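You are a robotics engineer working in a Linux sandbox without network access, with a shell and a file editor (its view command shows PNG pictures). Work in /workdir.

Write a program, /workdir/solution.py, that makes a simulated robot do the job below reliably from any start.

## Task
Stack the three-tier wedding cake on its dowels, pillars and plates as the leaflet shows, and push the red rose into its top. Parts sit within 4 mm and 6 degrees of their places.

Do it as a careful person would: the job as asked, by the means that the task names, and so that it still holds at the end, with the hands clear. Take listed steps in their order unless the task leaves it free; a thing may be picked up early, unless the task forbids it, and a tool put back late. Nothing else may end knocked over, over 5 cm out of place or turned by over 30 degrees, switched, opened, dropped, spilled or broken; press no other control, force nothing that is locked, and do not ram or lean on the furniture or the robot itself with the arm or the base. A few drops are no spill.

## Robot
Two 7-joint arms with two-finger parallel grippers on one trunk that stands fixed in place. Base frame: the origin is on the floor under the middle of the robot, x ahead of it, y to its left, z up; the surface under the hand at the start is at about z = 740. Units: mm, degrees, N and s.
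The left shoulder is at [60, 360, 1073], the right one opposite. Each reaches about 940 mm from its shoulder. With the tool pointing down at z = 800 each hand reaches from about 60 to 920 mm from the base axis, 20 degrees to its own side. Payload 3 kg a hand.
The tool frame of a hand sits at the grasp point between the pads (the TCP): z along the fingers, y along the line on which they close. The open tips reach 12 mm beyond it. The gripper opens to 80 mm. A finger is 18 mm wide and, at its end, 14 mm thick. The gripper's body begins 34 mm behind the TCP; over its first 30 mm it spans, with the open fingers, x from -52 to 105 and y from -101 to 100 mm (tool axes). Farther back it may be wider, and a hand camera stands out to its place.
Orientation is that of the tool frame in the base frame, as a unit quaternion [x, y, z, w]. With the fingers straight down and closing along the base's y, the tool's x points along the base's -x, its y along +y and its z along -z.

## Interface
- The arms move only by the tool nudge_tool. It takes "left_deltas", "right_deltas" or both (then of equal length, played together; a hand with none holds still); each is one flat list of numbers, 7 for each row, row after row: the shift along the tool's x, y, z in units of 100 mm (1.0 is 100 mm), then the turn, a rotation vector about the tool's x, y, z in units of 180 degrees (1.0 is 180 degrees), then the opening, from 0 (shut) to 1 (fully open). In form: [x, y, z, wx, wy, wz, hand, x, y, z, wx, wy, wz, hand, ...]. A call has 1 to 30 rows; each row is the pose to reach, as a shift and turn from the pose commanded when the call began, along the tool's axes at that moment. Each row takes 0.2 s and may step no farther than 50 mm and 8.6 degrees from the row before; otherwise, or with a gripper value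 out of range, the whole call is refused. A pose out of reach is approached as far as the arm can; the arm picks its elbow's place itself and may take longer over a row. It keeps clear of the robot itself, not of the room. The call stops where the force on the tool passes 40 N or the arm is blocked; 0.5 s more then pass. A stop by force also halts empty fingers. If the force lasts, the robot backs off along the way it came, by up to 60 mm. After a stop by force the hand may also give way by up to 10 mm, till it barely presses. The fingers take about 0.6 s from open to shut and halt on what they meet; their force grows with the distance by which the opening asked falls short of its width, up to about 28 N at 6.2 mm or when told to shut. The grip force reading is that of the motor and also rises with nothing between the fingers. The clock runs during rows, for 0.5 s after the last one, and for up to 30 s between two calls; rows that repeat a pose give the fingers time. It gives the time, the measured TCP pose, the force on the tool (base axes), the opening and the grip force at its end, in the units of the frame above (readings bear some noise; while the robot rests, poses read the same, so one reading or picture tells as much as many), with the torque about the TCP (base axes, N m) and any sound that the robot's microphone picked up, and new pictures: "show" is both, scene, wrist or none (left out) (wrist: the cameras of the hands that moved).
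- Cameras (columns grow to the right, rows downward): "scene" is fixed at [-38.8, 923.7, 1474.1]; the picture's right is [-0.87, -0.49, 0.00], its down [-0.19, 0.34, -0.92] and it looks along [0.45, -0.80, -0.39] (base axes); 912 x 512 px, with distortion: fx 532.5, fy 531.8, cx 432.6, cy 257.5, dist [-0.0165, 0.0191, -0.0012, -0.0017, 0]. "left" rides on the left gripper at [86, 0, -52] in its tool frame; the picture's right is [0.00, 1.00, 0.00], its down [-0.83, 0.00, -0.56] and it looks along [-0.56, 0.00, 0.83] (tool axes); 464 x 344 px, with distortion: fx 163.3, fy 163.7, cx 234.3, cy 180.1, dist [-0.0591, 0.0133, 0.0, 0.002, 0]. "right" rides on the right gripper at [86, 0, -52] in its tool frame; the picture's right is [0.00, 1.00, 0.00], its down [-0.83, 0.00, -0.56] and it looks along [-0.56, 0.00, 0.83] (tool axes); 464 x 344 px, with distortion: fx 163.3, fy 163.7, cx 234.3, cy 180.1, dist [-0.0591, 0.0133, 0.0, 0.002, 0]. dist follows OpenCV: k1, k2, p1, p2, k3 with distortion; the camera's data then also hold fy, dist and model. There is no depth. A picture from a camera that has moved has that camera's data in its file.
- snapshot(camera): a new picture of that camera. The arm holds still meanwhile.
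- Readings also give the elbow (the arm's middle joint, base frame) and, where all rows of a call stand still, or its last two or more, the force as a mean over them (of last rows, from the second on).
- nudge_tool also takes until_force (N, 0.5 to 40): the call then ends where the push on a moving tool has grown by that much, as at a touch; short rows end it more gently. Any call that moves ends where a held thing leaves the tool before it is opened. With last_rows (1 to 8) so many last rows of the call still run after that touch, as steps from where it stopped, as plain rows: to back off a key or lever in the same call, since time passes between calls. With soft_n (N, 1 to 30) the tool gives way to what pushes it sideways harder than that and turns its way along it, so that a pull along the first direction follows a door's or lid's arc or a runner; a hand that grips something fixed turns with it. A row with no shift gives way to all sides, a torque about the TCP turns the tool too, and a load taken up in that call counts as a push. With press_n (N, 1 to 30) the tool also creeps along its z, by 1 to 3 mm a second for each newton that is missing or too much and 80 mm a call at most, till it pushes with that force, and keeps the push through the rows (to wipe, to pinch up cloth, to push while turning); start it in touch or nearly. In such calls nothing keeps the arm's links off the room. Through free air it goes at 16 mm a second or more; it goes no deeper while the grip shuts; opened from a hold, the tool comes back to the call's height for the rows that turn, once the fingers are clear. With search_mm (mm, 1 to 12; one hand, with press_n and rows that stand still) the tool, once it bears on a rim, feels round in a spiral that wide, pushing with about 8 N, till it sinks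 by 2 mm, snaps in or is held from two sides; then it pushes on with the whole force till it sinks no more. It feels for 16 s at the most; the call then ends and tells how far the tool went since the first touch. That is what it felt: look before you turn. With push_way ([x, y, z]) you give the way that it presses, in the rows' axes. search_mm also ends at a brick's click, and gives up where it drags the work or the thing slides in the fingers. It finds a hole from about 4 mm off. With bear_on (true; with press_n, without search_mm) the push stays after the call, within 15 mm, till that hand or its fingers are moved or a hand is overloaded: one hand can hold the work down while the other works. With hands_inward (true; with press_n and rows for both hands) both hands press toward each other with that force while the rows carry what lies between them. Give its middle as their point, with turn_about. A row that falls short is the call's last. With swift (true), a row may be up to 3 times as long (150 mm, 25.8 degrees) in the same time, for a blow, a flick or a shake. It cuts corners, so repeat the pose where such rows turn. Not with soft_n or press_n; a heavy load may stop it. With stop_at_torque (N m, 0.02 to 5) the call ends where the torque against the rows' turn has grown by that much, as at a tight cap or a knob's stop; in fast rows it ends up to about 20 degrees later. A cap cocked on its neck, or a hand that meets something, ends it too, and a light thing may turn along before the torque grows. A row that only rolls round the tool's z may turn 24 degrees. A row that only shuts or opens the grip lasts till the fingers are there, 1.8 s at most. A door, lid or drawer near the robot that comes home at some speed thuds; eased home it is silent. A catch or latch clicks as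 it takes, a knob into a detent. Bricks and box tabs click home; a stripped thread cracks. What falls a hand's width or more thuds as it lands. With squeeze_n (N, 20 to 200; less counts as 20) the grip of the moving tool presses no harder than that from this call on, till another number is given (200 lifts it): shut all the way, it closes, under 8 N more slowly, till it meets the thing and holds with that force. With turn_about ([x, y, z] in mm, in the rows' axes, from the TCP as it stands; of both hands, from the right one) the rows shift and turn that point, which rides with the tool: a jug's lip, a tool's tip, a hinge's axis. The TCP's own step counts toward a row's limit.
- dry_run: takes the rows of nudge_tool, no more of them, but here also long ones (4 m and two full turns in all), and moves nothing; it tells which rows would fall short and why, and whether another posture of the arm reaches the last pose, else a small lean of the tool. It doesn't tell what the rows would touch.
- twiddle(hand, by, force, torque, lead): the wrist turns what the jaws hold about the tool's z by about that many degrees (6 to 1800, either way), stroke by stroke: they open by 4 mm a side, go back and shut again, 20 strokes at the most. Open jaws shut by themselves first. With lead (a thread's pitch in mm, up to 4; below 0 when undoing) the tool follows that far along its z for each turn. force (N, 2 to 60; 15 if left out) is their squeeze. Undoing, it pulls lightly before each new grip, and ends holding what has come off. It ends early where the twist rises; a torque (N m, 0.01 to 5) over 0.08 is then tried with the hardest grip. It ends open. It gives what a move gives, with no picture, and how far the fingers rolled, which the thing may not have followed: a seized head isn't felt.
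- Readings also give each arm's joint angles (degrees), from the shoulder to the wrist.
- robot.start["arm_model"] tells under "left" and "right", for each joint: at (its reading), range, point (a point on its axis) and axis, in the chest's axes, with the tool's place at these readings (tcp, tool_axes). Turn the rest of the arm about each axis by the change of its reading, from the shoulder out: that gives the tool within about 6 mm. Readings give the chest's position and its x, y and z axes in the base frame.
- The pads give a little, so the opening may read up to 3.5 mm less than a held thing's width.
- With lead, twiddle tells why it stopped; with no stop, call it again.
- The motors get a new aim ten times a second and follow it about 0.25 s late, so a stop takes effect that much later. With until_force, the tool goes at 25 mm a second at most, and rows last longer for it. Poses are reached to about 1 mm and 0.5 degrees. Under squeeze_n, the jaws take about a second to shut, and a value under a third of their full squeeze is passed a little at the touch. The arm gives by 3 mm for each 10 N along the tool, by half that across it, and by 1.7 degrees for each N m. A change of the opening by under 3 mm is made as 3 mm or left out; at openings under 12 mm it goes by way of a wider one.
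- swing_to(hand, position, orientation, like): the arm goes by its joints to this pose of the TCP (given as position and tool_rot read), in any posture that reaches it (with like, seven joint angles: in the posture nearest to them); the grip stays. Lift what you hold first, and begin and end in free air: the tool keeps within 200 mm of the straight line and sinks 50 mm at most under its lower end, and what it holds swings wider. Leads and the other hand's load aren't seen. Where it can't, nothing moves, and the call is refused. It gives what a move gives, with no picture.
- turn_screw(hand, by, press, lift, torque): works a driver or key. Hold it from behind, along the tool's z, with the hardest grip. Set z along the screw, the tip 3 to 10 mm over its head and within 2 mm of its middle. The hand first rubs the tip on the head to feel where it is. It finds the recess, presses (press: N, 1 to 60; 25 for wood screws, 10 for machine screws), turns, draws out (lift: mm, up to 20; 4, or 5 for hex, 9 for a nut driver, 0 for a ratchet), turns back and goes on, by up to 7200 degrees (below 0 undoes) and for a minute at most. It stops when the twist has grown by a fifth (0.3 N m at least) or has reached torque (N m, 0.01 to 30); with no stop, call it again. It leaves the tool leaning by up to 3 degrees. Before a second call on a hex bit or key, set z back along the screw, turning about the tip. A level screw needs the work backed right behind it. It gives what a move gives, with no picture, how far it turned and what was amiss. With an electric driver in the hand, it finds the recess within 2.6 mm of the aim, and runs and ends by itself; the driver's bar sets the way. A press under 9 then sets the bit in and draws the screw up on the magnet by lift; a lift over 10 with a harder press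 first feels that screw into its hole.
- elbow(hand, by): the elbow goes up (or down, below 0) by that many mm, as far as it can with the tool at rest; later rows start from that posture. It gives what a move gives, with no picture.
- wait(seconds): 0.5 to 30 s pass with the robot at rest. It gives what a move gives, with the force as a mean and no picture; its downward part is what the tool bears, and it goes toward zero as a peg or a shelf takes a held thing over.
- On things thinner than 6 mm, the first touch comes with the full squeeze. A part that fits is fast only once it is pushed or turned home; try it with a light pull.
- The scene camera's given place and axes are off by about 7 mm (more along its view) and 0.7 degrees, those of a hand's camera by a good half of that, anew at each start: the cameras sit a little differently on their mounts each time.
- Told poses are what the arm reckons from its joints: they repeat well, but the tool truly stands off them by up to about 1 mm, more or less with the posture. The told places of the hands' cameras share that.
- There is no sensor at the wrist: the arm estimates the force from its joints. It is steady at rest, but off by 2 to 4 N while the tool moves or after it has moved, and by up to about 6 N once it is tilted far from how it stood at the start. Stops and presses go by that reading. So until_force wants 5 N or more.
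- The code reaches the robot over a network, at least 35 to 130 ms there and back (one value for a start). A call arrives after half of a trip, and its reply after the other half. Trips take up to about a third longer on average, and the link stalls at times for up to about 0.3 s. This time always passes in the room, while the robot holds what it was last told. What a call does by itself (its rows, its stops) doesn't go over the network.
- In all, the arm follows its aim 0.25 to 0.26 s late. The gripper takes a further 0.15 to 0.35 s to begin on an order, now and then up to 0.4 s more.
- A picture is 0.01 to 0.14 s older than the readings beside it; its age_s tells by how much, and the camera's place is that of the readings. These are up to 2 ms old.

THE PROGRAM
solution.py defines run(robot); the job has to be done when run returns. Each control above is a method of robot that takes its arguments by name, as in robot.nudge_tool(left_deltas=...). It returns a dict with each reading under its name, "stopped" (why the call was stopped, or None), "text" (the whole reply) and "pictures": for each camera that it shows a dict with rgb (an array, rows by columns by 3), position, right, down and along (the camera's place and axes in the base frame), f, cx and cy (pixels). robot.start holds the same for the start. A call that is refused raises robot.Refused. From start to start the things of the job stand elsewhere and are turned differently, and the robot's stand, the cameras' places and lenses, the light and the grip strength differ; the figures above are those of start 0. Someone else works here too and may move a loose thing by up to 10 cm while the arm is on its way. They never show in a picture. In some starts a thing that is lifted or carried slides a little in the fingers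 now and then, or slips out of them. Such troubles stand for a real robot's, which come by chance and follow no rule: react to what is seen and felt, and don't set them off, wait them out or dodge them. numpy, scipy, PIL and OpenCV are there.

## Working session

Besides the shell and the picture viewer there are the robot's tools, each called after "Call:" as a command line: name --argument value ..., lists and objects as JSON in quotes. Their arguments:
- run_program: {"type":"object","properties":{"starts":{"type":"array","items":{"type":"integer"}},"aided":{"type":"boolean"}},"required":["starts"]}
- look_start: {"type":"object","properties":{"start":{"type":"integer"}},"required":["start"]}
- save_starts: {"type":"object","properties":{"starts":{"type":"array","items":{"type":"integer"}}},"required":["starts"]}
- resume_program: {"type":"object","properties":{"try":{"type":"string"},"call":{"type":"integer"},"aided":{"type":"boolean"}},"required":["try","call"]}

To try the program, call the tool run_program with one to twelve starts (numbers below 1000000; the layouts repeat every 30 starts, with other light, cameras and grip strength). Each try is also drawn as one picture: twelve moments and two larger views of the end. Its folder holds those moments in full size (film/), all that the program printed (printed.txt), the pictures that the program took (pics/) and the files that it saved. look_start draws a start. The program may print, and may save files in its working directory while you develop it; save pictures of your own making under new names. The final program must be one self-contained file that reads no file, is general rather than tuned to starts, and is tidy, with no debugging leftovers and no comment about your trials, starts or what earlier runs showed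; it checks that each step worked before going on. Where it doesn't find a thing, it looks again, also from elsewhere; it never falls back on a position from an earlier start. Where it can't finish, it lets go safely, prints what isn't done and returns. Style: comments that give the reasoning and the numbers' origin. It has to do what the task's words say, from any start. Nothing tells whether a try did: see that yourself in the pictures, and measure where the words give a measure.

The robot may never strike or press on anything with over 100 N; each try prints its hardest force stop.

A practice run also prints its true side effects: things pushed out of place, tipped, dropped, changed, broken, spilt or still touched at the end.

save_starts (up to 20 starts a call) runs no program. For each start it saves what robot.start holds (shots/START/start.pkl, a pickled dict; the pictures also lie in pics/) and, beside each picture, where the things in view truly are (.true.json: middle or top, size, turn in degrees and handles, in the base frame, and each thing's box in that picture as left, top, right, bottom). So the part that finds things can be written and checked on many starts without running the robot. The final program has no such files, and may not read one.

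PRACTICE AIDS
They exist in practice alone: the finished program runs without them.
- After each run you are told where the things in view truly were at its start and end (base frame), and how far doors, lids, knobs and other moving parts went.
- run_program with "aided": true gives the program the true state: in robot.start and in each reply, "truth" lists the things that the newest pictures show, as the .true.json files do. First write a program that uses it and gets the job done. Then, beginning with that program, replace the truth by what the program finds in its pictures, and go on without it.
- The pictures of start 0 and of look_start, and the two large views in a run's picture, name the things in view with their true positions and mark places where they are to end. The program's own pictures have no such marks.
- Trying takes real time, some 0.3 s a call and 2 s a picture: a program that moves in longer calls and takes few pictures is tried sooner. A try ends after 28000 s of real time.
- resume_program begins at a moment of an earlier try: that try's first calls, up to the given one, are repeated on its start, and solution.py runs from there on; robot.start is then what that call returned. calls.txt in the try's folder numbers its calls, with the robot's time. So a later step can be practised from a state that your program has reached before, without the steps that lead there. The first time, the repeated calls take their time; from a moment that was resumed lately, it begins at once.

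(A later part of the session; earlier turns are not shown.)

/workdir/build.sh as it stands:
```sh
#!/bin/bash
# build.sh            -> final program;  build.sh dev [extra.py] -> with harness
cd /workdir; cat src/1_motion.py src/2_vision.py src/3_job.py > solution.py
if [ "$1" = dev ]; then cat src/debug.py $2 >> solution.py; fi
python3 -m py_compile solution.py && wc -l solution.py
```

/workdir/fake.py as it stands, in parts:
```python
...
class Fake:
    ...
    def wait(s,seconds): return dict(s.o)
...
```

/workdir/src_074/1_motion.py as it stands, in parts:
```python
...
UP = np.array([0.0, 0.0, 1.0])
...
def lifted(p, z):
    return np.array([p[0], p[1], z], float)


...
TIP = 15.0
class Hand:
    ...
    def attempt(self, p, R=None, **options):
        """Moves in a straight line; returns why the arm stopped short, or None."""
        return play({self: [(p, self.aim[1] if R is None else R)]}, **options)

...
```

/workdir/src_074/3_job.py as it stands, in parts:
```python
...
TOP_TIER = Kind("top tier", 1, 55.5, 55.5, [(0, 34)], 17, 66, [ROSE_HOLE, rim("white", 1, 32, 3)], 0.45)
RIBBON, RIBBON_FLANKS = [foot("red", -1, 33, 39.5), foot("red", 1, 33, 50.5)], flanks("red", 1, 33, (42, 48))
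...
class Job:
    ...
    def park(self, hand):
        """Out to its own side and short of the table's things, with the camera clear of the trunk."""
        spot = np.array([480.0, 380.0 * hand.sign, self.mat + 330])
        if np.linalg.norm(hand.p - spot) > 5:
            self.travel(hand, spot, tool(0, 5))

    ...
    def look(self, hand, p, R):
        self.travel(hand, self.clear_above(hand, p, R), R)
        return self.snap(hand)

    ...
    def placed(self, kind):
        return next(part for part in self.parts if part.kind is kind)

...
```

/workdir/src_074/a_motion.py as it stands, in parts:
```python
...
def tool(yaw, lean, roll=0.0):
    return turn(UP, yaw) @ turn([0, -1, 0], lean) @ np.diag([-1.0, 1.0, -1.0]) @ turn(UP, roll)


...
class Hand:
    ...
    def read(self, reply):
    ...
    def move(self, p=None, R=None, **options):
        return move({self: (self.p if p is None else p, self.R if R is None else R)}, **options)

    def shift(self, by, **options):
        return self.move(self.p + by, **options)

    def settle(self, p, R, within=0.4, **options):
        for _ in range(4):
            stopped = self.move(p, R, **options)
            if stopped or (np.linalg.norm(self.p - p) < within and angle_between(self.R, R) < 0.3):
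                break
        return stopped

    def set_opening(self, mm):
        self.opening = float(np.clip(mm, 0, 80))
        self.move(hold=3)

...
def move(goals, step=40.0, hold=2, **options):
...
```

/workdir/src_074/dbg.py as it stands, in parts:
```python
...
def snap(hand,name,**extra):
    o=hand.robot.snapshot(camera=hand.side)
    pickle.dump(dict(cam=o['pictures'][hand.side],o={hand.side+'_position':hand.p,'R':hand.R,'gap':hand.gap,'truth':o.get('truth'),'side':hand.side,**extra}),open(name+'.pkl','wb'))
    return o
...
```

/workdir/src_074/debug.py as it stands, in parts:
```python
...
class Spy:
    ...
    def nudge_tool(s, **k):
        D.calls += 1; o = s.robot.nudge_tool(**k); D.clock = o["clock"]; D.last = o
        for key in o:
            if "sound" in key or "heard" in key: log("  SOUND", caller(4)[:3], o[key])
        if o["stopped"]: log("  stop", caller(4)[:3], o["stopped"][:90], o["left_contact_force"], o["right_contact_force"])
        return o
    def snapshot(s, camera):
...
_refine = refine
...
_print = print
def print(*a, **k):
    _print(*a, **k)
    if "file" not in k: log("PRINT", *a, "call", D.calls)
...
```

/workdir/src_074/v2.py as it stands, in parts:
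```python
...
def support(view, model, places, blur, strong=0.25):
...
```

View /workdir/ma.png

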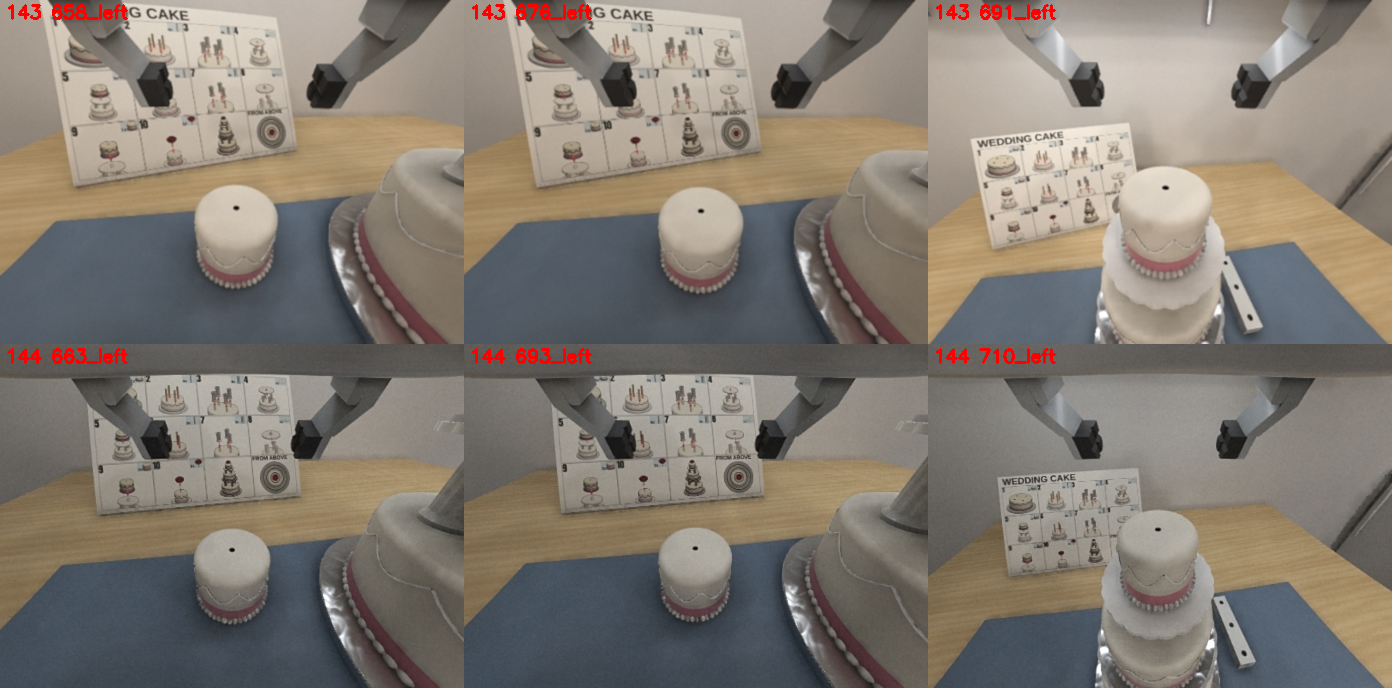

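View /workdir/mb.png

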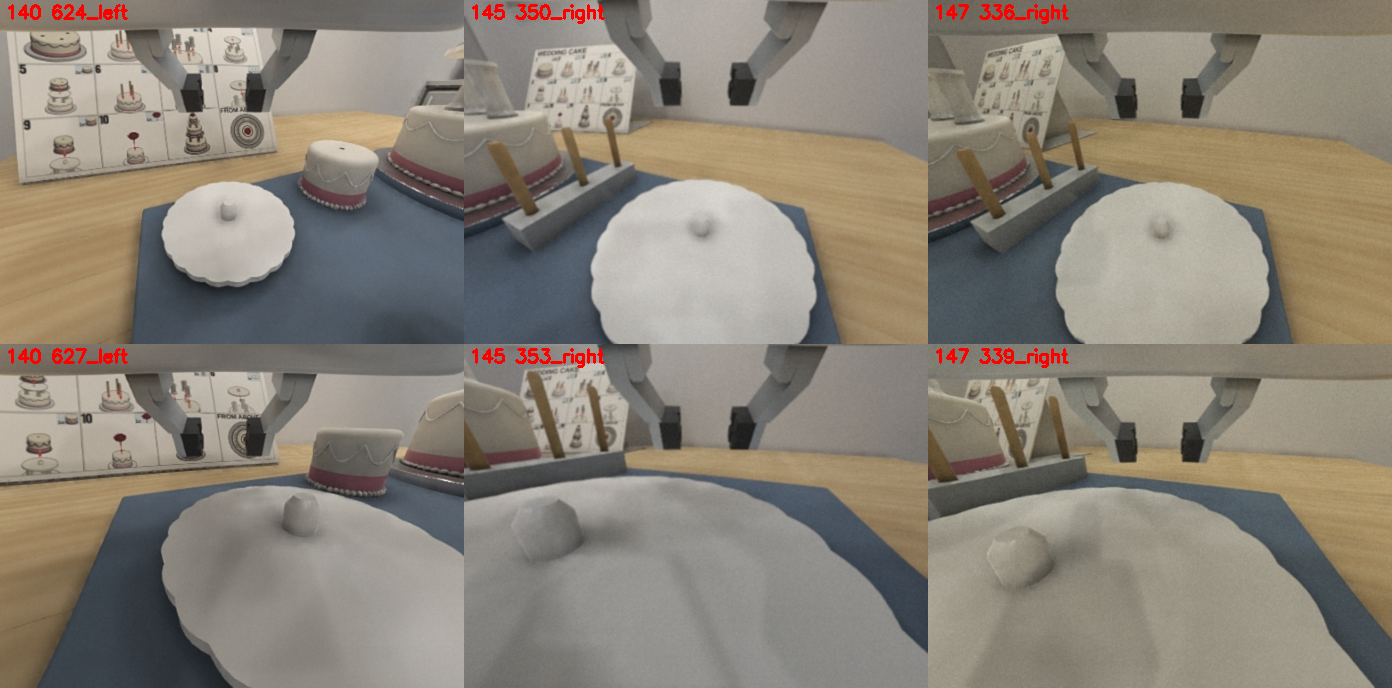

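```bash
cd /workdir && cat > solution.py <<'E'
def run(robot):
    def show(tag, r):
        print(tag, r["clock"], r["left_position"], "gap", r["left_finger_gap"], "grip", r["left_grasp_force"], "F", r["left_contact_force"], r["stopped"])
    show("start", robot.start)
    for i in range(4):
        r = robot.nudge_tool(left_deltas=[0, 0, 0, 0, 0, 0, 61 / 80] * 3)
        show("close", r)
        if r["stopped"]:
            show(" wait", robot.wait(seconds=1.5))
    import numpy as np
    from scipy.spatial.transform import Rotation
    up = Rotation.from_quat(r["left_tool_rot"]).as_matrix().T @ [0, 0, 1.0]
    r = robot.nudge_tool(left_deltas=[float(v) for k in (1, 2, 3, 3) for v in [*(up * k * 0.1), 0, 0, 0, 61 / 80]], show="wrist")
    show("lift", r)
    show("wait", robot.wait(seconds=1.5))
    robot.snapshot(camera="left")
E
echo ok
```

```text
ok
```

Call:
resume_program --try "074_start144" --call 611

```text
start 144: the program ran to its end; ended at 917 s after 8 calls; force stops 0; side effects: top tier is still touched; picture: runs/075_start144/film.png
truly, at the start (base frame, mm): bottom cake tier middle [795.0, 50.0, 796.0], turned -90.0 degrees; long cake dowel middle [630.0, -115.0, 814.0], turned -90.0 degrees; long cake pillar middle [697.0, -115.0, 780.0], turned -90.0 degrees; long cake dowel middle [630.0, -163.0, 814.0], turned -90.0 degrees; long cake pillar middle [697.0, -177.0, 780.0], turned -90.0 degrees; long cake dowel middle [630.0, -211.0, 814.0], turned -90.0 degrees; long cake pillar middle [697.0, -239.0, 780.0], turned -90.0 degrees; long cake dowel middle [630.0, -259.0, 814.0], turned -90.0 degrees; long cake pillar middle [697.0, -301.0, 780.0], turned -90.0 degrees; large separator plate middle [830.0, -255.0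, 765.0], turned -90.0 degrees; middle cake tier middle [700.0, 320.0, 808.0], turned -90.0 degrees; short cake dowel middle [780.0, -115.0, 797.0], turned -90.0 degrees; short cake pillar middle [630.0, 110.0, 772.0], turned -90.0 degrees; short cake dowel middle [830.0, -115.0, 797.0], turned -90.0 degrees; short cake pillar middle [630.0, 50.0, 772.0], turned -90.0 degrees; short cake dowel middle [880.0, -115.0, 797.0], turned -90.0 degrees
truly, at the end (base frame, mm): bottom cake tier middle [795.0, 50.0, 796.0], turned -90.0 degrees; long cake pillar middle [832.0, 13.0, 872.0], turned -90.0 degrees; long cake pillar middle [758.0, 12.0, 872.0], turned -68.0 degrees; long cake pillar middle [758.0, 86.0, 872.0], turned -90.0 degrees; large separator plate middle [795.0, 50.0, 906.0], turned -90.0 degrees; middle cake tier middle [795.0, 50.0, 943.0], turned -89.0 degrees; short cake pillar middle [828.0, 50.0, 1001.0], turned -89.0 degrees; short cake pillar middle [777.0, 20.0, 1001.0], turned -82.0 degrees; short cake pillar middle [777.0, 79.0, 1001.0], turned -81.0 degrees; small separator plate middle [794.0, 50.0, 1028.0], turned -89.0 degrees; top cake tier middle [865.0, 240.0, 777.0], turned -90.0 degrees; large red sugar rose middle [631.0, -314.0, 783.0], turned -90.0 degrees; wedding cake board middle [755.0, 50.0, 758.0], turned -90.0 degrees; wedding cake leaflet middle [1150.0, 267.0, 873.0], turned -87.0 degrees
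start 906.1 [864.6, 240.1, 789.1] gap 79.9 grip 0.0 F [0.5, 1.0, 1.6] None
close 907.3 [864.5, 240.0, 789.6] gap 61.2 grip 0.9 F [0.7, 0.6, 1.8] stopped in row 2 (left hand): the held thing left the tool; the commanded pose is now the measured one
 wait 909.4 [864.5, 240.0, 789.6] gap 61.5 grip 2.0 F [0.4, 0.9, 1.2] None
close 910.6 [864.5, 240.0, 789.6] gap 61.5 grip 2.1 F [0.5, 1.0, 1.5] None
close 911.9 [864.5, 240.0, 789.6] gap 61.5 grip 1.3 F [0.5, 1.2, 1.3] None
close 913.1 [864.5, 240.0, 789.6] gap 61.5 grip 1.2 F [0.5, 0.9, 1.3] None
lift 914.9 [864.4, 240.2, 819.8] gap 61.5 grip 2.0 F [-0.4, -0.1, -0.4] None
wait 917.2 [864.6, 240.2, 820.3] gap 61.5 grip 0.0 F [-0.4, 0.0, 0.9] None
```

Call:
resume_program --try "074_start143" --call 606

```text
start 143: the program ran to its end; ended at 906 s after 7 calls; force stops 0; side effects: top tier is still touched; picture: runs/076_start143/film.png
truly, at the start (base frame, mm): bottom cake tier middle [795.0, 50.0, 796.0], turned -90.0 degrees; long cake dowel middle [630.0, -115.0, 814.0], turned -90.0 degrees; long cake pillar middle [697.0, -115.0, 780.0], turned -90.0 degrees; long cake dowel middle [630.0, -163.0, 814.0], turned -90.0 degrees; long cake pillar middle [697.0, -177.0, 780.0], turned -90.0 degrees; long cake dowel middle [630.0, -211.0, 814.0], turned -90.0 degrees; long cake pillar middle [697.0, -239.0, 780.0], turned -90.0 degrees; long cake dowel middle [630.0, -259.0, 814.0], turned -90.0 degrees; long cake pillar middle [697.0, -301.0, 780.0], turned -90.0 degrees; large separator plate middle [830.0, -255.0, 765.0], turned -90.0 degrees; middle cake tier middle [700.0, 320.0, 808.0], turned -90.0 degrees; short cake dowel middle [780.0, -115.0, 797.0], turned -90.0 degrees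; short cake pillar middle [630.0, 110.0, 772.0], turned -90.0 degrees; short cake dowel middle [830.0, -115.0, 797.0], turned -90.0 degrees; short cake pillar middle [630.0, 50.0, 772.0], turned -90.0 degrees; short cake dowel middle [880.0, -115.0, 797.0], turned -90.0 degrees
truly, at the end (base frame, mm): bottom cake tier middle [795.0, 50.0, 796.0], turned -90.0 degrees; long cake pillar middle [832.0, 13.0, 872.0], turned -89.0 degrees; long cake pillar middle [832.0, 87.0, 872.0], turned -75.0 degrees; long cake pillar middle [758.0, 13.0, 872.0], turned -68.0 degrees; long cake pillar middle [758.0, 87.0, 872.0], turned -90.0 degrees; large separator plate middle [795.0, 50.0, 906.0], turned -90.0 degrees; middle cake tier middle [795.0, 51.0, 943.0], turned -90.0 degrees; short cake pillar middle [829.0, 50.0, 1001.0], turned -90.0 degrees; short cake pillar middle [778.0, 21.0, 1001.0], turned -82.0 degrees; short cake pillar middle [777.0, 79.0, 1001.0], turned -82.0 degrees; small separator plate middle [794.0, 50.0, 1028.0], turned -90.0 degrees; top cake tier middle [865.0, 240.0, 806.0], turned -90.0 degrees; large red sugar rose middle [631.0, -314.0, 783.0], turned -90.0 degrees; wedding cake board middle [755.0, 50.0, 758.0], turned -90.0 degrees; wedding cake leaflet middle [1130.0, 292.0, 873.0], turned -78.0 degrees
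start 896.3 [865.6, 240.3, 789.5] gap 79.4 grip 0.1 F [1.0, -1.1, 1.0] None
close 898.0 [865.7, 240.2, 790.2] gap 61.2 grip 2.5 F [1.1, -1.1, 2.5] None
close 899.2 [865.7, 240.2, 790.2] gap 61.2 grip 1.8 F [1.5, -1.3, 2.8] None
close 900.4 [865.7, 240.2, 790.2] gap 61.2 grip 1.6 F [1.6, -1.1, 3.0] None
close 901.6 [865.7, 240.2, 790.2] gap 61.2 grip 1.9 F [1.6, -1.2, 2.9] None
lift 903.8 [865.3, 239.6, 819.3] gap 61.2 grip 2.5 F [1.9, 0.3, -1.5] None
wait 905.9 [865.4, 239.7, 819.4] gap 61.2 grip 1.9 F [1.8, 0.3, -1.5] None
```

```bash
cd /workdir && ./build.sh && cmp solution.py final_074.py && echo restored
```

```text
1298 solution.py
restored
```

```bash
cd /workdir && python3 - <<'E'
import glob,collections
steps=["survey of the table","long dowels","long pillars","large plate","middle tier","short dowels","short pillars","small plate","top tier","rose"]
last={}
for d in sorted(glob.glob('runs/0[3-7]*')):
    try: L=open(d+'/printed.txt').read().splitlines()
    except: continue
    if L and L[0].startswith('Done: survey') and any('Done: rose' in l for l in L) and not d.startswith(('runs/065','runs/067','runs/057')): last[int(d.split('start')[-1])]=(d,L)
print(len(last),'whole tries')
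C=collections.defaultdict(list)
for n,(d,L) in sorted(last.items()):
    k=0
    for l in L:
        if l.startswith('Done:'): k+=1
        elif 'slipped' in l or 'left the tool' in l or 'closed on nothing' in l or 'does not show in the fingers' in l: C[steps[k]].append((n,l[9:40]))
for s in steps: print(s,len(C[s]),C[s])
E
grep -h "top tier\|fit_top" runs/072_start131/log.txt | head -3 | cut -c1-200
```

```text
89 whole tries
survey of the table 0 []
long dowels 1 [(38, 'stopped in row 4 (left hand): t')]
long pillars 2 [(44, 'stopped in row 4 (right hand): '), (125, 'stopped in row 4 (left hand): t')]
large plate 3 [(7, 'the fingers closed on nothing'), (19, 'the fingers closed on nothing'), (108, 'stopped in row 4 (right hand): ')]
middle tier 0 []
short dowels 0 []
short pillars 1 [(134, 'stopped in row 4 (left hand): t')]
small plate 0 []
top tier 4 [(35, 'the top tier slipped out'), (109, 'stopped in row 4 (left hand): t'), (143, 'stopped in row 3 (left hand): t'), (144, 'the top tier slipped out')]
rose 0 []
34 spot top tier missing 0 [[864.0, 240.0]]
881 plan top tier [864.  240.  806.5] left lean 25 yaws -8 -8 call 605
914 PRINT Done: top tier call 627
```

```bash
cd /workdir && grep -l -i "top_tier\|TOP_TIER\|61" x*.py | tr '\n' ' '; echo; awk '/plan top tier/{f=1} f{print; n++} n>24{exit}' runs/072_start131/log.txt | cut -c1-230; echo; awk '/plan top tier/{f=1} f{print; n++} n>40{exit}' runs/043_start35/log.txt | cut -c1-200
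```

```text
x1.py x11.py x2.py x3.py x4.py x5.py x6.py x8.py x9.py 
881 plan top tier [864.  240.  806.5] left lean 25 yaws -8 -8 call 605
890   v94 inspect [863.1 239.8 806.5] d [-0.9 -0.2  0. ] fit 0.87 
892   v95 pick [858.6 239.7 806.5] d [-4.5 -0.2  0. ] fit 0.51 
902   picked gap 61.4 F 2.1 q [ 8 57  1 77 -2 21  2]
907   carried [ 792.6   49.6 1119.5] gap 61.4 F 1.6 q [ 24  32   1  73 -10  51  22]
907   v96 grip 17.0 fit 0.28
910   stop ['play', 'attempt', 'lower'] stopped in row 11 (left hand): the force on the tool changed by as much as was asked; the  [-0.8, -2.3, -1.0] [-0.6, -0.5, 1.3]
914   v97 shows [ 791.3   49.1 1085.6] d [-1.6 -0.5  0. ] fit 1.00 
914 PRINT Done: top tier call 627
914 plan rose [ 630. -315.  814.] right lean 35 yaws 8 30 call 627
924   v99 inspect [ 631.1 -312.9  814. ] d [1.1 2.1 0. ] fit 1.00 
926   v100 pick [ 630.4 -313.2  814. ] d [-0.7 -0.4  0. ] fit 0.81 
932   picked gap 43.9 F 30.0 q [  23   29  -12  119  137    3 -130]
940   carried [ 792.8   50.  1165.7] gap 43.9 F 30.4 q [ 36  38 -10  63   9  45  -5]
940   v101 grip 11.0 fit 0.58
942   v103 sight_stem [ 794.5   49.8 1085.6] d [ 1.5  0.2 -0. ] fit 0.58 
942   v103 sight_stem [ 792.6   47.4 1176.7] d [-0.1 -2.6  0. ] fit 0.88 
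942   rose entry [ 794.6   52.5 1085.6]
967   stop ['play', 'attempt', 'lower'] stopped in row 4 (right hand): the force on the tool changed by as much as was asked; the  [-0.8, 0.0, -0.1] [1.5, -0.2, -1.0]
972   v104 shows [ 793.    50.  1118.6] d [-1.5  0.1  0. ] fit 0.98 
972 PRINT Done: rose call 666
979 end cpu 32 calls 668 pics 104

753 plan top tier [864.  240.  805.9] left lean 25 yaws -8 -8 call 530
762   v89 inspect [865.  240.2 805.9] d [1.  0.2 0. ] fit 0.85 T[top cake tier [865. 240.] y-90 t0 z[750. 805.]]
764   v90 pick [864.6 240.3 805.9] d [-0.4  0.2  0. ] fit 0.54 T[top cake tier [865. 240.] y-90 t0 z[750. 805.]]
768   stop ['play', 'attempt', 'set_opening'] stopped in row 3 (left hand): the held thing left the tool; the commanded pose is now the  [2.4, -0.3, -2.3] [1.7, 0.4, 0.8]
774   picked gap 61.6 F 0.6 q [10 58 -2 76  1 21  1]
779 PRINT Setback: the top tier slipped out call 545
789 spot top tier missing 0 [[865.0, 240.0]]
789 plan top tier [865.  240.2 805.9] left lean 25 yaws -8 -8 call 553
794   v95 inspect [865.  240.2 805.9] d [0. 0. 0.] fit 0.84 T[top cake tier [865. 239.] y-90 t0 z[750. 805.]]
796   v96 pick [865.  239.8 805.9] d [ 0.  -0.3  0. ] fit 0.53 T[top cake tier [865. 239.] y-90 t0 z[750. 805.]]
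800   stop ['play', 'attempt', 'set_opening'] stopped in row 3 (left hand): the held thing left the tool; the commanded pose is now the  [1.5, -1.2, -1.0] [1.1, -1.1, 0.7]
804   picked gap 62.1 F 1.9 q [ 9 58 -1 76  0 22  1]
809   carried [ 795.5   51.3 1100.1] gap 62.1 F 1.6 q [25 33 -1 75 -8 48 21]
809     held top cake tier off [ 0.5 -0.3 -2.1] tilt 0
829   grip was 16.5
829   v98 shows [ 794.1   50.6 1084.8] d [-1.6 -0.1  0. ] fit 1.00 T[top cake tier [794.  50.] y-90 t0 z[1029. 1084.]]
829 PRINT Done: top tier call 584
829 plan rose [ 633.  -315.   813.4] right lean 35 yaws 8 30 call 584
837   v100 inspect [ 630.9 -313.6  813.4] d [-2.1  1.4  0. ] fit 0.98 
840   v101 pick [ 629.1 -313.8  813.4] d [-1.7 -0.1  0. ] fit 0.72 
845   picked gap 43.7 F 34.1 q [  29   29  -17  120  133    5 -123]
852   carried [ 795.7   50.2 1152.3] gap 43.7 F 33.6 q [ 35  38 -10  64   9  43  -5]
854   v103 fit_rose [ 794.5   50.4 1084.8] d [-1.2 -0.4  0. ] fit 1.00 T[top cake tier [794.  50.] y-90 t0 z[1029. 1084.]]
854   v103 fit_rose [ 796.7   49.1 1163.3] d [ 1.  -1.1  0. ] fit 0.81 
877   v104 shows [ 791.7   50.4 1117.8] d [-2.9  0.   0. ] fit 0.97 
877 PRINT Done: rose call 617
883 end cpu 25 calls 619 pics 104
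```

```bash
cd /workdir && for d in runs/04[4-5]* runs/047* runs/049*; do echo "== $d"; head -c 900 $d/printed.txt; done 2>/dev/null | head -120
```

```text
== runs/044_start17
Done: survey
Done: exp
== runs/044_start27
Done: survey
Done: exp
== runs/044_start35
Done: survey
Done: exp
== runs/045_start27
Done: survey
Done: exp
== runs/045_start35
Done: survey
Done: exp
== runs/047_start33
Done: survey of the table
Done: long dowels
Done: long pillars
Done: large plate
Done: middle tier
Done: short dowels
== runs/047_start50
Done: survey of the table
Done: long dowels
Done: long pillars
Done: large plate
Done: middle tier
Done: short dowels
== runs/047_start51
Done: survey of the table
Done: long dowels
Done: long pillars
Done: large plate
Done: middle tier
Done: short dowels
== runs/049_start55
Done: exp
```

```bash
cd /workdir && tail -n 32 runs/045_start35/solution.py; for r in 044_start35 045_start35 045_start27 044_start17; do echo == $r; grep -v spot runs/$r/log.txt | cut -c1-260 | tail -22; done; sed -n 1,142p src/debug.py | head -80
```

```text
    if STATE:
        robot.start = {**robot.start, **robot.wait(seconds=0.5)}; D.calls = STATE["calls"] + 1
    t = time.process_time()
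    try: _run(Spy(robot))
    except Exception: log(traceback.format_exc()); _print(traceback.format_exc()[-600:])
    log("end cpu %.0f calls %d pics %d" % (time.process_time() - t, D.calls, D.n))
def exp(job):
    part = job.placed(TOP_TIER)
    hand, lean, yaw = job.left, 22, 22.5
    job.park(job.right)
    hand.opening = 80.0
    job.inspect(hand, part, lean, yaw)
    grasp = part.place - 17 * UP
    hand.move(grasp + 37 * UP); hand.settle()
    job.lower(hand, grasp[2])
    for seq in [(64, 64, 64, 61, 61, 61)] * 6 + [(67, 67, 61, 61, 61)] * 6:
        gaps = []
        for mm in seq:
            hand.set_opening(mm); gaps.append(hand.gap)
        log("EXP", seq, gaps, hand.squeeze)
        hand.set_opening(80)
    for k in range(6):
        # a ramp within one call
        rows = [[0, 0, 0, 0, 0, 0, mm / 80] for mm in (70, 70, 67, 67, 67, 64, 64, 64, 61)]
        o = job.robot.nudge_tool(left_deltas=np.ravel(rows).tolist()); gaps = [o["left_finger_gap"]]
        hand.opening = 61
        for _ in range(2):
            hand.set_opening(61); gaps.append(hand.gap)
        log("EXP ramp", gaps, hand.squeeze)
        hand.set_opening(80)
    hand.shift(80 * UP)
def CUSTOM(job): return [("survey", job.persist, job.survey), ("exp", exp, job)]
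== 044_start35
47   stop ['play', 'attempt', 'set_opening'] stopped in row 2 (left hand): the held thing left the tool; the commanded pose is now the  [1.3, 0.9, 2.6] [0.7, -0.5, 0.5]
58 EXP 62 [55.0, 62.6, 62.6] F 1.5 after 1.4 hang 4.5 fit 0.68
65   stop ['play', 'attempt', 'set_opening'] stopped in row 3 (left hand): the held thing left the tool; the commanded pose is now the  [0.9, 0.0, -0.6] [-0.4, -0.4, 0.4]
75   stop ['play', 'exp', 'g'] stopped in row 4 (left hand): the held thing left the tool; the commanded pose is now the  [1.1, -0.2, -1.2] [0.4, 0.0, 2.0]
75 EXP 63 [55.9, 61.9, 63.0] F 1.2 after 1.2 hang 9.5 fit 0.68
83   stop ['play', 'attempt', 'set_opening'] stopped in row 2 (left hand): the held thing left the tool; the commanded pose is now the  [1.9, -0.7, 0.4] [0.4, 0.0, 1.8]
95 EXP 64 [56.8, 64.4, 64.4] F 0.6 after 0.9 hang 1.5 fit 0.72
102   stop ['play', 'attempt', 'set_opening'] stopped in row 3 (left hand): the held thing left the tool; the commanded pose is now the  [2.2, -0.4, 0.0] [0.6, -0.4, 1.2]
112 EXP 65 [64.4, 64.2, 64.2] F 1.3 after 0.6 hang 3.0 fit 0.72
119   stop ['play', 'attempt', 'set_opening'] stopped in row 2 (left hand): the held thing left the tool; the commanded pose is now the  [1.7, -0.9, 1.0] [0.3, 0.6, -0.8]
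129 EXP 62 [55.4, 62.3, 62.3] F 1.6 after 1.4 hang 3.0 fit 0.70
137   stop ['play', 'attempt', 'set_opening'] stopped in row 3 (left hand): the held thing left the tool; the commanded pose is now the  [0.8, 0.6, 0.6] [0.4, 0.2, 1.7]
146 EXP 61 [59.6, 59.6, 59.6] F 2.7 after 2.6 hang 15.0 fit 0.62
155   stop ['play', 'attempt', 'set_opening'] stopped in row 3 (left hand): the held thing left the tool; the commanded pose is now the  [0.5, 1.6, 0.1] [0.5, -0.1, 0.4]
165 EXP 61 [61.2, 61.2, 61.2] F 2.2 after 1.8 hang 14.0 fit 0.64
173   stop ['play', 'attempt', 'set_opening'] stopped in row 2 (left hand): the held thing left the tool; the commanded pose is now the  [0.6, 0.4, 0.1] [0.5, 0.7, 1.7]
182 EXP 61 [59.6, 59.6, 59.6] F 2.8 after 2.9 hang 14.0 fit 0.63
200 EXP 61 [61.4, 61.4, 61.4] F 1.4 after 1.9 hang 13.0 fit 0.64
208   stop ['play', 'attempt', 'set_opening'] stopped in row 2 (left hand): the held thing left the tool; the commanded pose is now the  [0.4, 0.3, 0.6] [0.6, -1.3, 0.5]
217 EXP 62 [55.0, 62.1, 62.1] F 1.3 after 1.6 hang 12.0 fit 0.65
224 PRINT Done: exp call 119
228 end cpu 9 calls 120 pics 20
== 045_start35
119   stop ['play', 'attempt', 'set_opening'] stopped in row 2 (left hand): the held thing left the tool; the commanded pose is now the  [2.1, -0.7, -1.5] [1.2, 0.8, 0.9]
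122 EXP (67, 67, 61, 61, 61) [66.9, 66.9, 61.6, 60.7, 61.2] 1.8
128   stop ['play', 'attempt', 'set_opening'] stopped in row 2 (left hand): the held thing left the tool; the commanded pose is now the  [0.5, 0.2, 0.6] [1.1, 0.9, 1.0]
130 EXP (67, 67, 61, 61, 61) [66.9, 66.9, 54.3, 61.4, 61.4] 1.1
135   stop ['play', 'attempt', 'set_opening'] stopped in row 2 (left hand): the held thing left the tool; the commanded pose is now the  [1.2, -1.2, -2.2] [1.1, 0.6, 0.9]
138 EXP (67, 67, 61, 61, 61) [66.9, 66.9, 54.3, 60.5, 61.0] 1.6
144   stop ['play', 'attempt', 'set_opening'] stopped in row 3 (left hand): the held thing left the tool; the commanded pose is now the  [0.2, 0.1, -0.3] [1.1, 0.8, 1.0]
146 EXP (67, 67, 61, 61, 61) [66.9, 66.9, 59.6, 59.6, 59.6] 2.1
150   stop ['run', 'run', '<module>'] stopped in row 9 (left hand): the held thing left the tool; the commanded pose is now the  [-0.2, 0.4, 0.1] [1.1, 0.8, 1.0]
153 EXP ramp [54.1, 61.0, 61.0] 1.6
158   stop ['run', 'run', '<module>'] stopped in row 9 (left hand): the held thing left the tool; the commanded pose is now the  [-0.1, 0.6, 0.4] [1.2, 0.7, 0.9]
160 EXP ramp [59.3, 59.1, 59.1] 2.3
164   stop ['run', 'run', '<module>'] stopped in row 9 (left hand): the held thing left the tool; the commanded pose is now the  [0.7, 0.1, -0.7] [1.1, 0.8, 0.9]
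166 EXP ramp [60.3, 60.3, 60.3] 2.6
170   stop ['run', 'run', '<module>'] stopped in row 9 (left hand): the held thing left the tool; the commanded pose is now the  [0.8, 0.6, -0.7] [1.1, 0.8, 0.9]
174 EXP ramp [59.3, 67.2, 61.2] 1.4
178   stop ['run', 'run', '<module>'] stopped in row 9 (left hand): the held thing left the tool; the commanded pose is now the  [2.9, -0.4, 0.1] [1.2, 0.8, 1.0]
180 EXP ramp [59.8, 59.8, 59.8] 2.1
185   stop ['run', 'run', '<module>'] stopped in row 9 (left hand): the held thing left the tool; the commanded pose is now the  [3.5, -0.2, -0.8] [1.0, 0.6, 1.0]
189 EXP ramp [59.1, 58.9, 61.0] 1.1
191 PRINT Done: exp call 129
195 end cpu 6 calls 130 pics 10
== 045_start27
146   stop ['play', 'attempt', 'set_opening'] stopped in row 2 (left hand): the held thing left the tool; the commanded pose is now the  [-1.2, 0.5, 0.1] [0.2, -0.3, 0.3]
149 EXP (67, 67, 61, 61, 61) [67.2, 67.2, 58.8, 61.1, 61.1] 2.2
153   stop ['run', 'run', '<module>'] stopped in row 8 (left hand): the held thing left the tool; the commanded pose is now the  [-0.5, -0.2, 1.4] [0.0, -0.3, 0.2]
154   stop ['play', 'attempt', 'set_opening'] stopped in row 3 (left hand): the held thing left the tool; the commanded pose is now the  [-0.3, -0.3, -1.4] [0.2, -0.3, 0.3]
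155 EXP ramp [57.1, 60.7, 60.9] 2.1
159   stop ['run', 'run', '<module>'] stopped in row 8 (left hand): the held thing left the tool; the commanded pose is now the  [-0.8, -0.5, -0.6] [0.2, -0.2, 0.1]
160   stop ['play', 'attempt', 'set_opening'] stopped in row 3 (left hand): the held thing left the tool; the commanded pose is now the  [-0.2, -0.3, -0.3] [0.3, -0.1, 0.2]
162 EXP ramp [57.3, 60.5, 60.7] 1.6
166   stop ['run', 'run', '<module>'] stopped in row 7 (left hand): the held thing left the tool; the commanded pose is now the  [-0.3, -0.2, -0.1] [0.2, -0.2, 0.1]
167   stop ['play', 'attempt', 'set_opening'] stopped in row 3 (left hand): the held thing left the tool; the commanded pose is now the  [-0.3, -0.2, -0.6] [0.1, -0.3, 0.0]
168 EXP ramp [62.6, 60.5, 60.5] 2.4
172   stop ['run', 'run', '<module>'] stopped in row 8 (left hand): the held thing left the tool; the commanded pose is now the  [1.6, -0.1, -1.1] [0.1, -0.1, 0.3]
173   stop ['play', 'attempt', 'set_opening'] stopped in row 2 (left hand): the held thing left the tool; the commanded pose is now the  [1.9, -0.2, -0.9] [0.4, -0.1, 0.3]
175 EXP ramp [64.0, 59.4, 59.2] 3.0
178   stop ['run', 'run', '<module>'] stopped in row 8 (left hand): the held thing left the tool; the commanded pose is now the  [1.9, -0.3, -0.4] [0.4, -0.2, 0.3]
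179   stop ['play', 'attempt', 'set_opening'] stopped in row 3 (left hand): the held thing left the tool; the commanded pose is now the  [2.1, -0.3, -0.8] [0.1, -0.1, 0.0]
181 EXP ramp [62.8, 54.6, 61.3] 1.5
185   stop ['run', 'run', '<module>'] stopped in row 8 (left hand): the held thing left the tool; the commanded pose is now the  [1.5, 1.0, -0.8] [0.4, -0.2, 0.3]
186   stop ['play', 'attempt', 'set_opening'] stopped in row 3 (left hand): the held thing left the tool; the commanded pose is now the  [1.8, 0.5, -2.0] [0.2, -0.1, 0.2]
187 EXP ramp [56.9, 54.4, 61.5] 1.9
190 PRINT Done: exp call 129
193 end cpu 6 calls 130 pics 10
== 044_start17
57 EXP 62 [54.6, 54.2, 61.9] F 2.0 after 1.6 hang 13.0 fit 0.66
64   stop ['play', 'attempt', 'set_opening'] stopped in row 2 (left hand): the held thing left the tool; the commanded pose is now the  [-1.7, -0.6, 0.5] [0.0, 0.2, -1.9]
74 EXP 63 [55.6, 63.0, 63.0] F 1.4 after 1.5 hang 8.0 fit 0.68
81   stop ['play', 'attempt', 'set_opening'] stopped in row 3 (left hand): the held thing left the tool; the commanded pose is now the  [-2.1, -0.5, 1.4] [2.4, 0.9, 0.2]
90 EXP 64 [64.0, 64.0, 64.0] F 0.7 after 1.0 hang 4.0 fit 0.71
98   stop ['play', 'attempt', 'set_opening'] stopped in row 2 (left hand): the held thing left the tool; the commanded pose is now the  [-3.4, -0.1, -0.2] [1.8, 0.1, -0.6]
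107 EXP 65 [63.7, 63.7, 63.7] F 0.9 after 1.0 hang 5.5 fit 0.71
115   stop ['play', 'attempt', 'set_opening'] stopped in row 3 (left hand): the held thing left the tool; the commanded pose is now the  [-2.6, -0.5, 1.9] [1.4, 1.4, 0.2]
124 EXP 62 [61.9, 61.9, 61.9] F 1.6 after 1.3 hang 11.0 fit 0.67
131   stop ['play', 'attempt', 'set_opening'] stopped in row 3 (left hand): the held thing left the tool; the commanded pose is now the  [-2.3, -0.2, 0.7] [1.2, 2.0, 1.3]
141 EXP 61 [53.9, 60.9, 60.9] F 1.6 after 1.8 hang 13.5 fit 0.63
149   stop ['play', 'attempt', 'set_opening'] stopped in row 2 (left hand): the held thing left the tool; the commanded pose is now the  [-4.4, 1.2, 3.0] [0.9, 1.4, 2.1]
158 EXP 61 [59.5, 59.1, 59.1] F 2.6 after 2.8 hang 14.5 fit 0.61
166   stop ['play', 'attempt', 'set_opening'] stopped in row 2 (left hand): the held thing left the tool; the commanded pose is now the  [-3.7, -0.8, 1.6] [1.7, 0.2, 0.8]
174   stop ['play', 'exp', 'g'] stopped in row 4 (left hand): the held thing left the tool; the commanded pose is now the  [-4.0, -0.9, -2.9] [0.7, -1.3, -0.2]
176 EXP 61 [53.5, 60.9, 60.9] F 1.5 after 2.0 hang 11.5 fit 0.64
183   stop ['play', 'attempt', 'set_opening'] stopped in row 3 (left hand): the held thing left the tool; the commanded pose is now the  [-2.5, -0.1, -0.4] [0.6, -0.7, -0.3]
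193 EXP 61 [58.8, 60.2, 60.2] F 2.2 after 2.1 hang 13.5 fit 0.65
201   stop ['play', 'attempt', 'set_opening'] stopped in row 2 (left hand): the held thing left the tool; the commanded pose is now the  [-2.3, -2.4, 1.1] [1.0, 0.3, 1.3]
210 EXP 62 [61.2, 60.9, 60.9] F 1.4 after 1.8 hang 10.5 fit 0.65
217 PRINT Done: exp call 120
221 end cpu 9 calls 121 pics 20


# ===== development harness =====
import pickle, sys, time, copy, traceback
np.set_printoptions(suppress=True, precision=1, linewidth=220)
A = np.array
class D: grip0 = 0; n = 0; clock = 0; truth = None; calls = 0; job = None; last = None
def log(*a):
    with open("log.txt", "a") as f: print("%.0f" % D.clock, *a, file=f)
def caller(k=2):
    f = sys._getframe(k); names = []
    while f and len(names) < 4:
        if f.f_code.co_name not in ("look", "<listcomp>", "wrapped", "<lambda>", "<genexpr>"): names.append(f.f_code.co_name)
        f = f.f_back
    return names
def true_near(p, r=45):
    ts = [t for t in D.truth or [] if apart(A(t["centre"]), p) < r and abs(t["foot_top_z"][1] - p[2]) < 25]
    ts.sort(key=lambda t: apart(A(t["centre"]), p) + abs(t["foot_top_z"][1] - p[2]))
    return ts and "T[%s %s y%.0f t%d z%s]" % (ts[0]["name"], A(ts[0]["centre"][:2]), ts[0]["yaw"], ts[0]["tilt"], A(ts[0]["foot_top_z"])) or ""
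class Spy:
    def __init__(s, robot): s.robot, s.start, s.Refused = robot, robot.start, robot.Refused
    def __getattr__(s, k):
        D.calls += k in ("wait", "elbow"); return getattr(s.robot, k)
    def nudge_tool(s, **k):
        D.calls += 1; o = s.robot.nudge_tool(**k); D.clock = o["clock"]; D.last = o
        for key in o:
            if "sound" in key or "heard" in key: log("  SOUND", caller(4)[:3], o[key])
        if o["stopped"]: log("  stop", caller(4)[:3], o["stopped"][:90], o["left_contact_force"], o["right_contact_force"])
        return o
    def snapshot(s, camera):
        D.calls += 1; o = s.robot.snapshot(camera=camera); D.truth = o.get("truth"); D.n += 1
        if camera != "scene":
            h = D.job.left if camera == "left" else D.job.right
            for g in D.job.hands:
                if g.load and D.truth:
                    top = g.p + g.load.kind.grip * UP
                    ts = [t for t in D.truth if apart(A(t["centre"]), top) < 15 and abs(t["foot_top_z"][1] - top[2]) < 25]
                    if ts: log("    held", ts[0]["name"], "off", A([*ts[0]["centre"][:2], ts[0]["foot_top_z"][1]]) - top, "tilt", ts[0]["tilt"])
            name = "v%03d_%s" % (D.n, caller(3)[0])
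            pickle.dump(dict(cam=o["pictures"][camera], o={camera + "_position": h.p, "mount": h.mount, "truth": D.truth, "gap": h.gap, "other": (D.job.other(h).p, D.job.other(h).R)}), open(name + ".pkl", "wb"))
        return o
_refine = refine
def refine(views, edges, near, *a, **k):
    p, fit = _refine(views, edges, near, *a, **k)
    log("  v%d" % D.n, caller()[0], p, "d", p - near, "fit %.2f" % fit, true_near(p + edges[0].at * (caller()[0] == "confirm") - UP * min(0, edges[0].drops.min()) * (caller()[0] == "confirm")))
    return p, fit
_send = send
def send(paths, **k):
    r = _send(paths, **k)
    if r and "fell short" in r:
        log("  SHORT", caller()[:4], [(h.p, h.p - p[-1][0], round(angle_between(h.R, p[-1][1]), 1), q(h)) for h, p in paths.items()], D.last["text"][:300].split("clock")[0])
    return r
_calibrate = calibrate
def calibrate(hand, views, tiers):
    ok = _calibrate(hand, views, tiers); log("calib", hand.side, ok, hand.mount, [(t.place, round(t.yaw, 1)) for t in tiers]); return ok
def spy(name, show):
    f = getattr(Job, name)
    def wrapped(self, *a, **k):
        r = f(self, *a, **k); s = show(self, r, *a)
        if s: log(s)
        return r
    setattr(Job, name, wrapped)
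def q(h): return A(D.last[h.side + "_joint angles"]).round().astype(int)
spy("plan", lambda s, r, *a: "plan %s %s %s lean %d yaws %.0f %.0f call %d" % (r[0].kind.name, r[0].place, r[1].side, *r[2:], D.calls))
spy("pick", lambda s, r, h, *a: setattr(D, "grip0", h.grip) or "  picked gap %.1f F %.1f q %s" % (h.gap, h.squeeze, q(h)))
spy("carry", lambda s, r, h, *a: "  carried %s gap %.1f F %.1f q %s" % (h.p, h.gap, h.squeeze, q(h)))
spy("feel_down", lambda s, r, h, z: not r and "  felt at %s lag %.1f goal %.1f" % (h.p, h.p[2] - h.aim[0][2], z))
spy("lower", lambda s, r, h, z: not r and "  lower stopped at %s goal %.1f" % (h.p, z))
spy("press_home", lambda s, r, h, p: "  pressed home " + p.kind.name)
spy("release", lambda s, r, h: abs(h.grip - D.grip0) > 0.01 and "  grip was %.1f" % h.grip)
spy("peg_yaw", lambda s, r, *a: "  v%d pegs %.1f fit %.2f %s" % (D.n, *r, true_near(a[2] + 30 * UP)))
spy("spot", lambda s, r, k, *a: "spot %s missing %d %s" % (k.name, s.missing(k), [p.place[:2].round().tolist() for p in s.parts if p.kind is k]))
def qlog(name):
    f = getattr(Job, name)
    def wrapped(self, hand, *a):
        r = f(self, hand, *a)
        if D.last:
            with open("joints.txt", "a") as o: _print(D.calls, name, caller()[0], hand.side, hand.p.round(), q(hand), file=o)
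        return r
    setattr(Job, name, wrapped)
```

```bash
cd /workdir && cat > x16.py <<'E'
TARGETS = [59] * 8
def exp(job):
    part = job.placed(TOP_TIER)
    hand, lean, yaw = job.left, 25, -7.5
    job.park(job.right)
    for mm in TARGETS:
        hand.opening = 80.0
        place, _ = _refine([job.look(hand, part.place + 72 * UP, tool(yaw, lean))], part.kind.edges, part.place, 6.0)
        part.place = place
        hand.move(place + 20 * UP); hand.settle()
        hand.move(place - 17 * UP, step=10)
        gaps = []
        for _ in range(4):
            hand.set_opening(mm); gaps.append(hand.gap)
        f0 = hand.squeeze
        why = hand.attempt(hand.aim[0] + 30 * UP, step=10)
        hand.read(job.robot.wait(seconds=8))
        view = job.snap(hand)
        grips = np.arange(-TIP, 22, 0.5)
        fits = support(view, RIBBON, view.tcp + grips[:, None] * UP, 2.0, 0.6)
        _print("EXP", mm, gaps, "F", f0, hand.squeeze, "hang", grips[fits.argmax()], "fit %.2f" % fits.max(), why)
        hand.move(lifted(place, place[2] - min(grips[fits.argmax()], 17) + 1), step=10)
        hand.set_opening(80)
        hand.shift(90 * UP)
def CUSTOM(job): return [("survey", job.persist, job.survey), ("exp", exp, job)]
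E
./build.sh dev x16.py
```

```text
1465 solution.py
```

Call:
run_program --starts '[144,35]'

```text
start 144: the program ran to its end; ended at 267 s after 149 calls; force stops 0; side effects: top tier broken; picture: runs/077_start144/film.png
truly, at the start (base frame, mm): bottom cake tier middle [795.0, 50.0, 796.0], turned -90.0 degrees; long cake dowel middle [630.0, -115.0, 814.0], turned -90.0 degrees; long cake pillar middle [697.0, -115.0, 780.0], turned -90.0 degrees; long cake dowel middle [630.0, -163.0, 814.0], turned -90.0 degrees; long cake pillar middle [697.0, -177.0, 780.0], turned -90.0 degrees; long cake dowel middle [630.0, -211.0, 814.0], turned -90.0 degrees; long cake pillar middle [697.0, -239.0, 780.0], turned -90.0 degrees; long cake dowel middle [630.0, -259.0, 814.0], turned -90.0 degrees; long cake pillar middle [697.0, -301.0, 780.0], turned -90.0 degrees; large separator plate middle [830.0, -255.0, 765.0], turned -90.0 degrees; middle cake tier middle [700.0, 320.0, 808.0], turned -90.0 degrees; short cake dowel middle [780.0, -115.0, 797.0], turned -90.0 degrees; short cake pillar middle [630.0, 110.0, 772.0], turned -90.0 degrees; short cake dowel middle [830.0, -115.0, 797.0], turned -90.0 degrees; short cake pillar middle [630.0, 50.0, 772.0], turned -90.0 degrees; short cake dowel middle [880.0, -115.0, 797.0], turned -90.0 degrees
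truly, at the end (base frame, mm): bottom cake tier middle [795.0, 50.0, 796.0], turned -90.0 degrees; long cake dowel middle [630.0, -115.0, 814.0], turned -90.0 degrees; long cake pillar middle [697.0, -115.0, 780.0], turned -90.0 degrees; long cake dowel middle [630.0, -163.0, 814.0], turned -90.0 degrees; long cake pillar middle [697.0, -177.0, 780.0], turned -90.0 degrees; long cake dowel middle [630.0, -211.0, 814.0], turned -90.0 degrees; long cake pillar middle [697.0, -239.0, 780.0], turned -90.0 degrees; long cake dowel middle [630.0, -259.0, 814.0], turned -90.0 degrees; long cake pillar middle [697.0, -301.0, 780.0], turned -90.0 degrees; large separator plate middle [830.0, -255.0, 765.0], turned -90.0 degrees; middle cake tier middle [700.0, 320.0, 808.0], turned -90.0 degrees; short cake dowel middle [780.0, -115.0, 797.0], turned -90.0 degrees; short cake pillar middle [630.0, 110.0, 772.0], turned -90.0 degrees; short cake dowel middle [830.0, -115.0, 797.0], turned -90.0 degrees; short cake pillar middle [630.0, 50.0, 772.0], turned -90.0 degrees; short cake dowel middle [880.0, -115.0, 797.0], turned -90.0 degrees
Done: survey
EXP 59 [57.5, 57.5, 57.5, 57.5] F 4.2 3.8 hang 18.0 fit 0.22 None
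EXP 59 [58.1, 58.1, 58.1, 58.1] F 3.7 3.7 hang 18.5 fit 0.24 None
EXP 59 [59.8, 59.5, 59.5, 59.5] F 2.9 2.7 hang 17.5 fit 0.28 None
EXP 59 [57.8, 57.8, 57.8, 57.8] F 3.3 3.6 hang 18.0 fit 0.25 None
EXP 59 [60.2, 59.5, 58.8, 58.8] F 1.4 2.1 hang 16.0 fit 0.27 None
EXP 59 [58.5, 58.5, 58.5, 58.5] F 1.7 1.7 hang 17.0 fit 0.25 None
EXP 59 [59.2, 59.2, 59.2, 59.2] F 1.6 1.2 hang 16.0 fit 0.28 None
EXP 59 [58.8, 59.2, 59.2, 59.2] F 1.0 1.6 hang 16.5 fit 0.27 None
Done: exp

start 35: the program ran to its end; ended at 261 s after 150 calls; force stops 0; side effects: none; picture: runs/077_start35/film.png
truly, at the start (base frame, mm): bottom cake tier middle [795.0, 50.0, 796.0], turned -90.0 degrees; long cake dowel middle [630.0, -115.0, 814.0], turned -90.0 degrees; long cake pillar middle [697.0, -115.0, 780.0], turned -90.0 degrees; long cake dowel middle [630.0, -163.0, 814.0], turned -90.0 degrees; long cake pillar middle [697.0, -177.0, 780.0], turned -90.0 degrees; long cake dowel middle [630.0, -211.0, 814.0], turned -90.0 degrees; long cake pillar middle [697.0, -239.0, 780.0], turned -90.0 degrees; long cake dowel middle [630.0, -259.0, 814.0], turned -90.0 degrees; long cake pillar middle [697.0, -301.0, 780.0], turned -90.0 degrees; large separator plate middle [830.0, -255.0, 765.0], turned -90.0 degrees; middle cake tier middle [700.0, 320.0, 808.0], turned -90.0 degrees; short cake dowel middle [780.0, -115.0, 797.0], turned -90.0 degrees; short cake pillar middle [630.0, 110.0, 772.0], turned -90.0 degrees; short cake dowel middle [830.0, -115.0, 797.0], turned -90.0 degrees; short cake pillar middle [630.0, 50.0, 772.0], turned -90.0 degrees; short cake dowel middle [880.0, -115.0, 797.0], turned -90.0 degrees
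truly, at the end (base frame, mm): bottom cake tier middle [795.0, 50.0, 796.0], turned -90.0 degrees; long cake dowel middle [630.0, -115.0, 814.0], turned -90.0 degrees; long cake pillar middle [697.0, -115.0, 780.0], turned -90.0 degrees; long cake dowel middle [630.0, -163.0, 814.0], turned -90.0 degrees; long cake pillar middle [697.0, -177.0, 780.0], turned -90.0 degrees; long cake dowel middle [630.0, -211.0, 814.0], turned -90.0 degrees; long cake pillar middle [697.0, -239.0, 780.0], turned -90.0 degrees; long cake dowel middle [630.0, -259.0, 814.0], turned -90.0 degrees; long cake pillar middle [697.0, -301.0, 780.0], turned -90.0 degrees; large separator plate middle [830.0, -255.0, 765.0], turned -90.0 degrees; middle cake tier middle [700.0, 320.0, 808.0], turned -90.0 degrees; short cake dowel middle [780.0, -115.0, 797.0], turned -90.0 degrees; short cake pillar middle [630.0, 110.0, 772.0], turned -90.0 degrees; short cake dowel middle [830.0, -115.0, 797.0], turned -90.0 degrees; short cake pillar middle [630.0, 50.0, 772.0], turned -90.0 degrees; short cake dowel middle [880.0, -115.0, 797.0], turned -90.0 degrees
Done: survey
EXP 59 [51.8, 59.3, 59.3, 59.3] F 1.8 1.9 hang 16.5 fit 0.31 None
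EXP 59 [59.1, 59.1, 59.1, 59.1] F 2.0 2.3 hang 18.0 fit 0.28 None
EXP 59 [59.8, 59.1, 59.6, 55.7] F 4.5 0.0 hang -14.0 fit 0.37 None
EXP 59 [59.1, 59.1, 59.1, 59.1] F 2.0 2.1 hang 17.5 fit 0.29 None
EXP 59 [58.2, 58.2, 58.2, 58.2] F 2.6 2.2 hang 19.0 fit 0.26 None
EXP 59 [59.1, 59.1, 59.1, 59.1] F 1.7 1.7 hang 19.0 fit 0.28 None
EXP 59 [59.1, 59.3, 59.1, 59.1] F 1.9 2.4 hang 18.5 fit 0.26 None
EXP 59 [59.6, 59.6, 59.6, 59.6] F 1.6 1.5 hang 18.5 fit 0.28 None
Done: exp
```

```bash
cd /workdir && sed -i 's/^TARGETS = .*/TARGETS = [61] * 4 + [56] * 5/' x16.py && ./build.sh dev x16.py
```

```text
1465 solution.py
```

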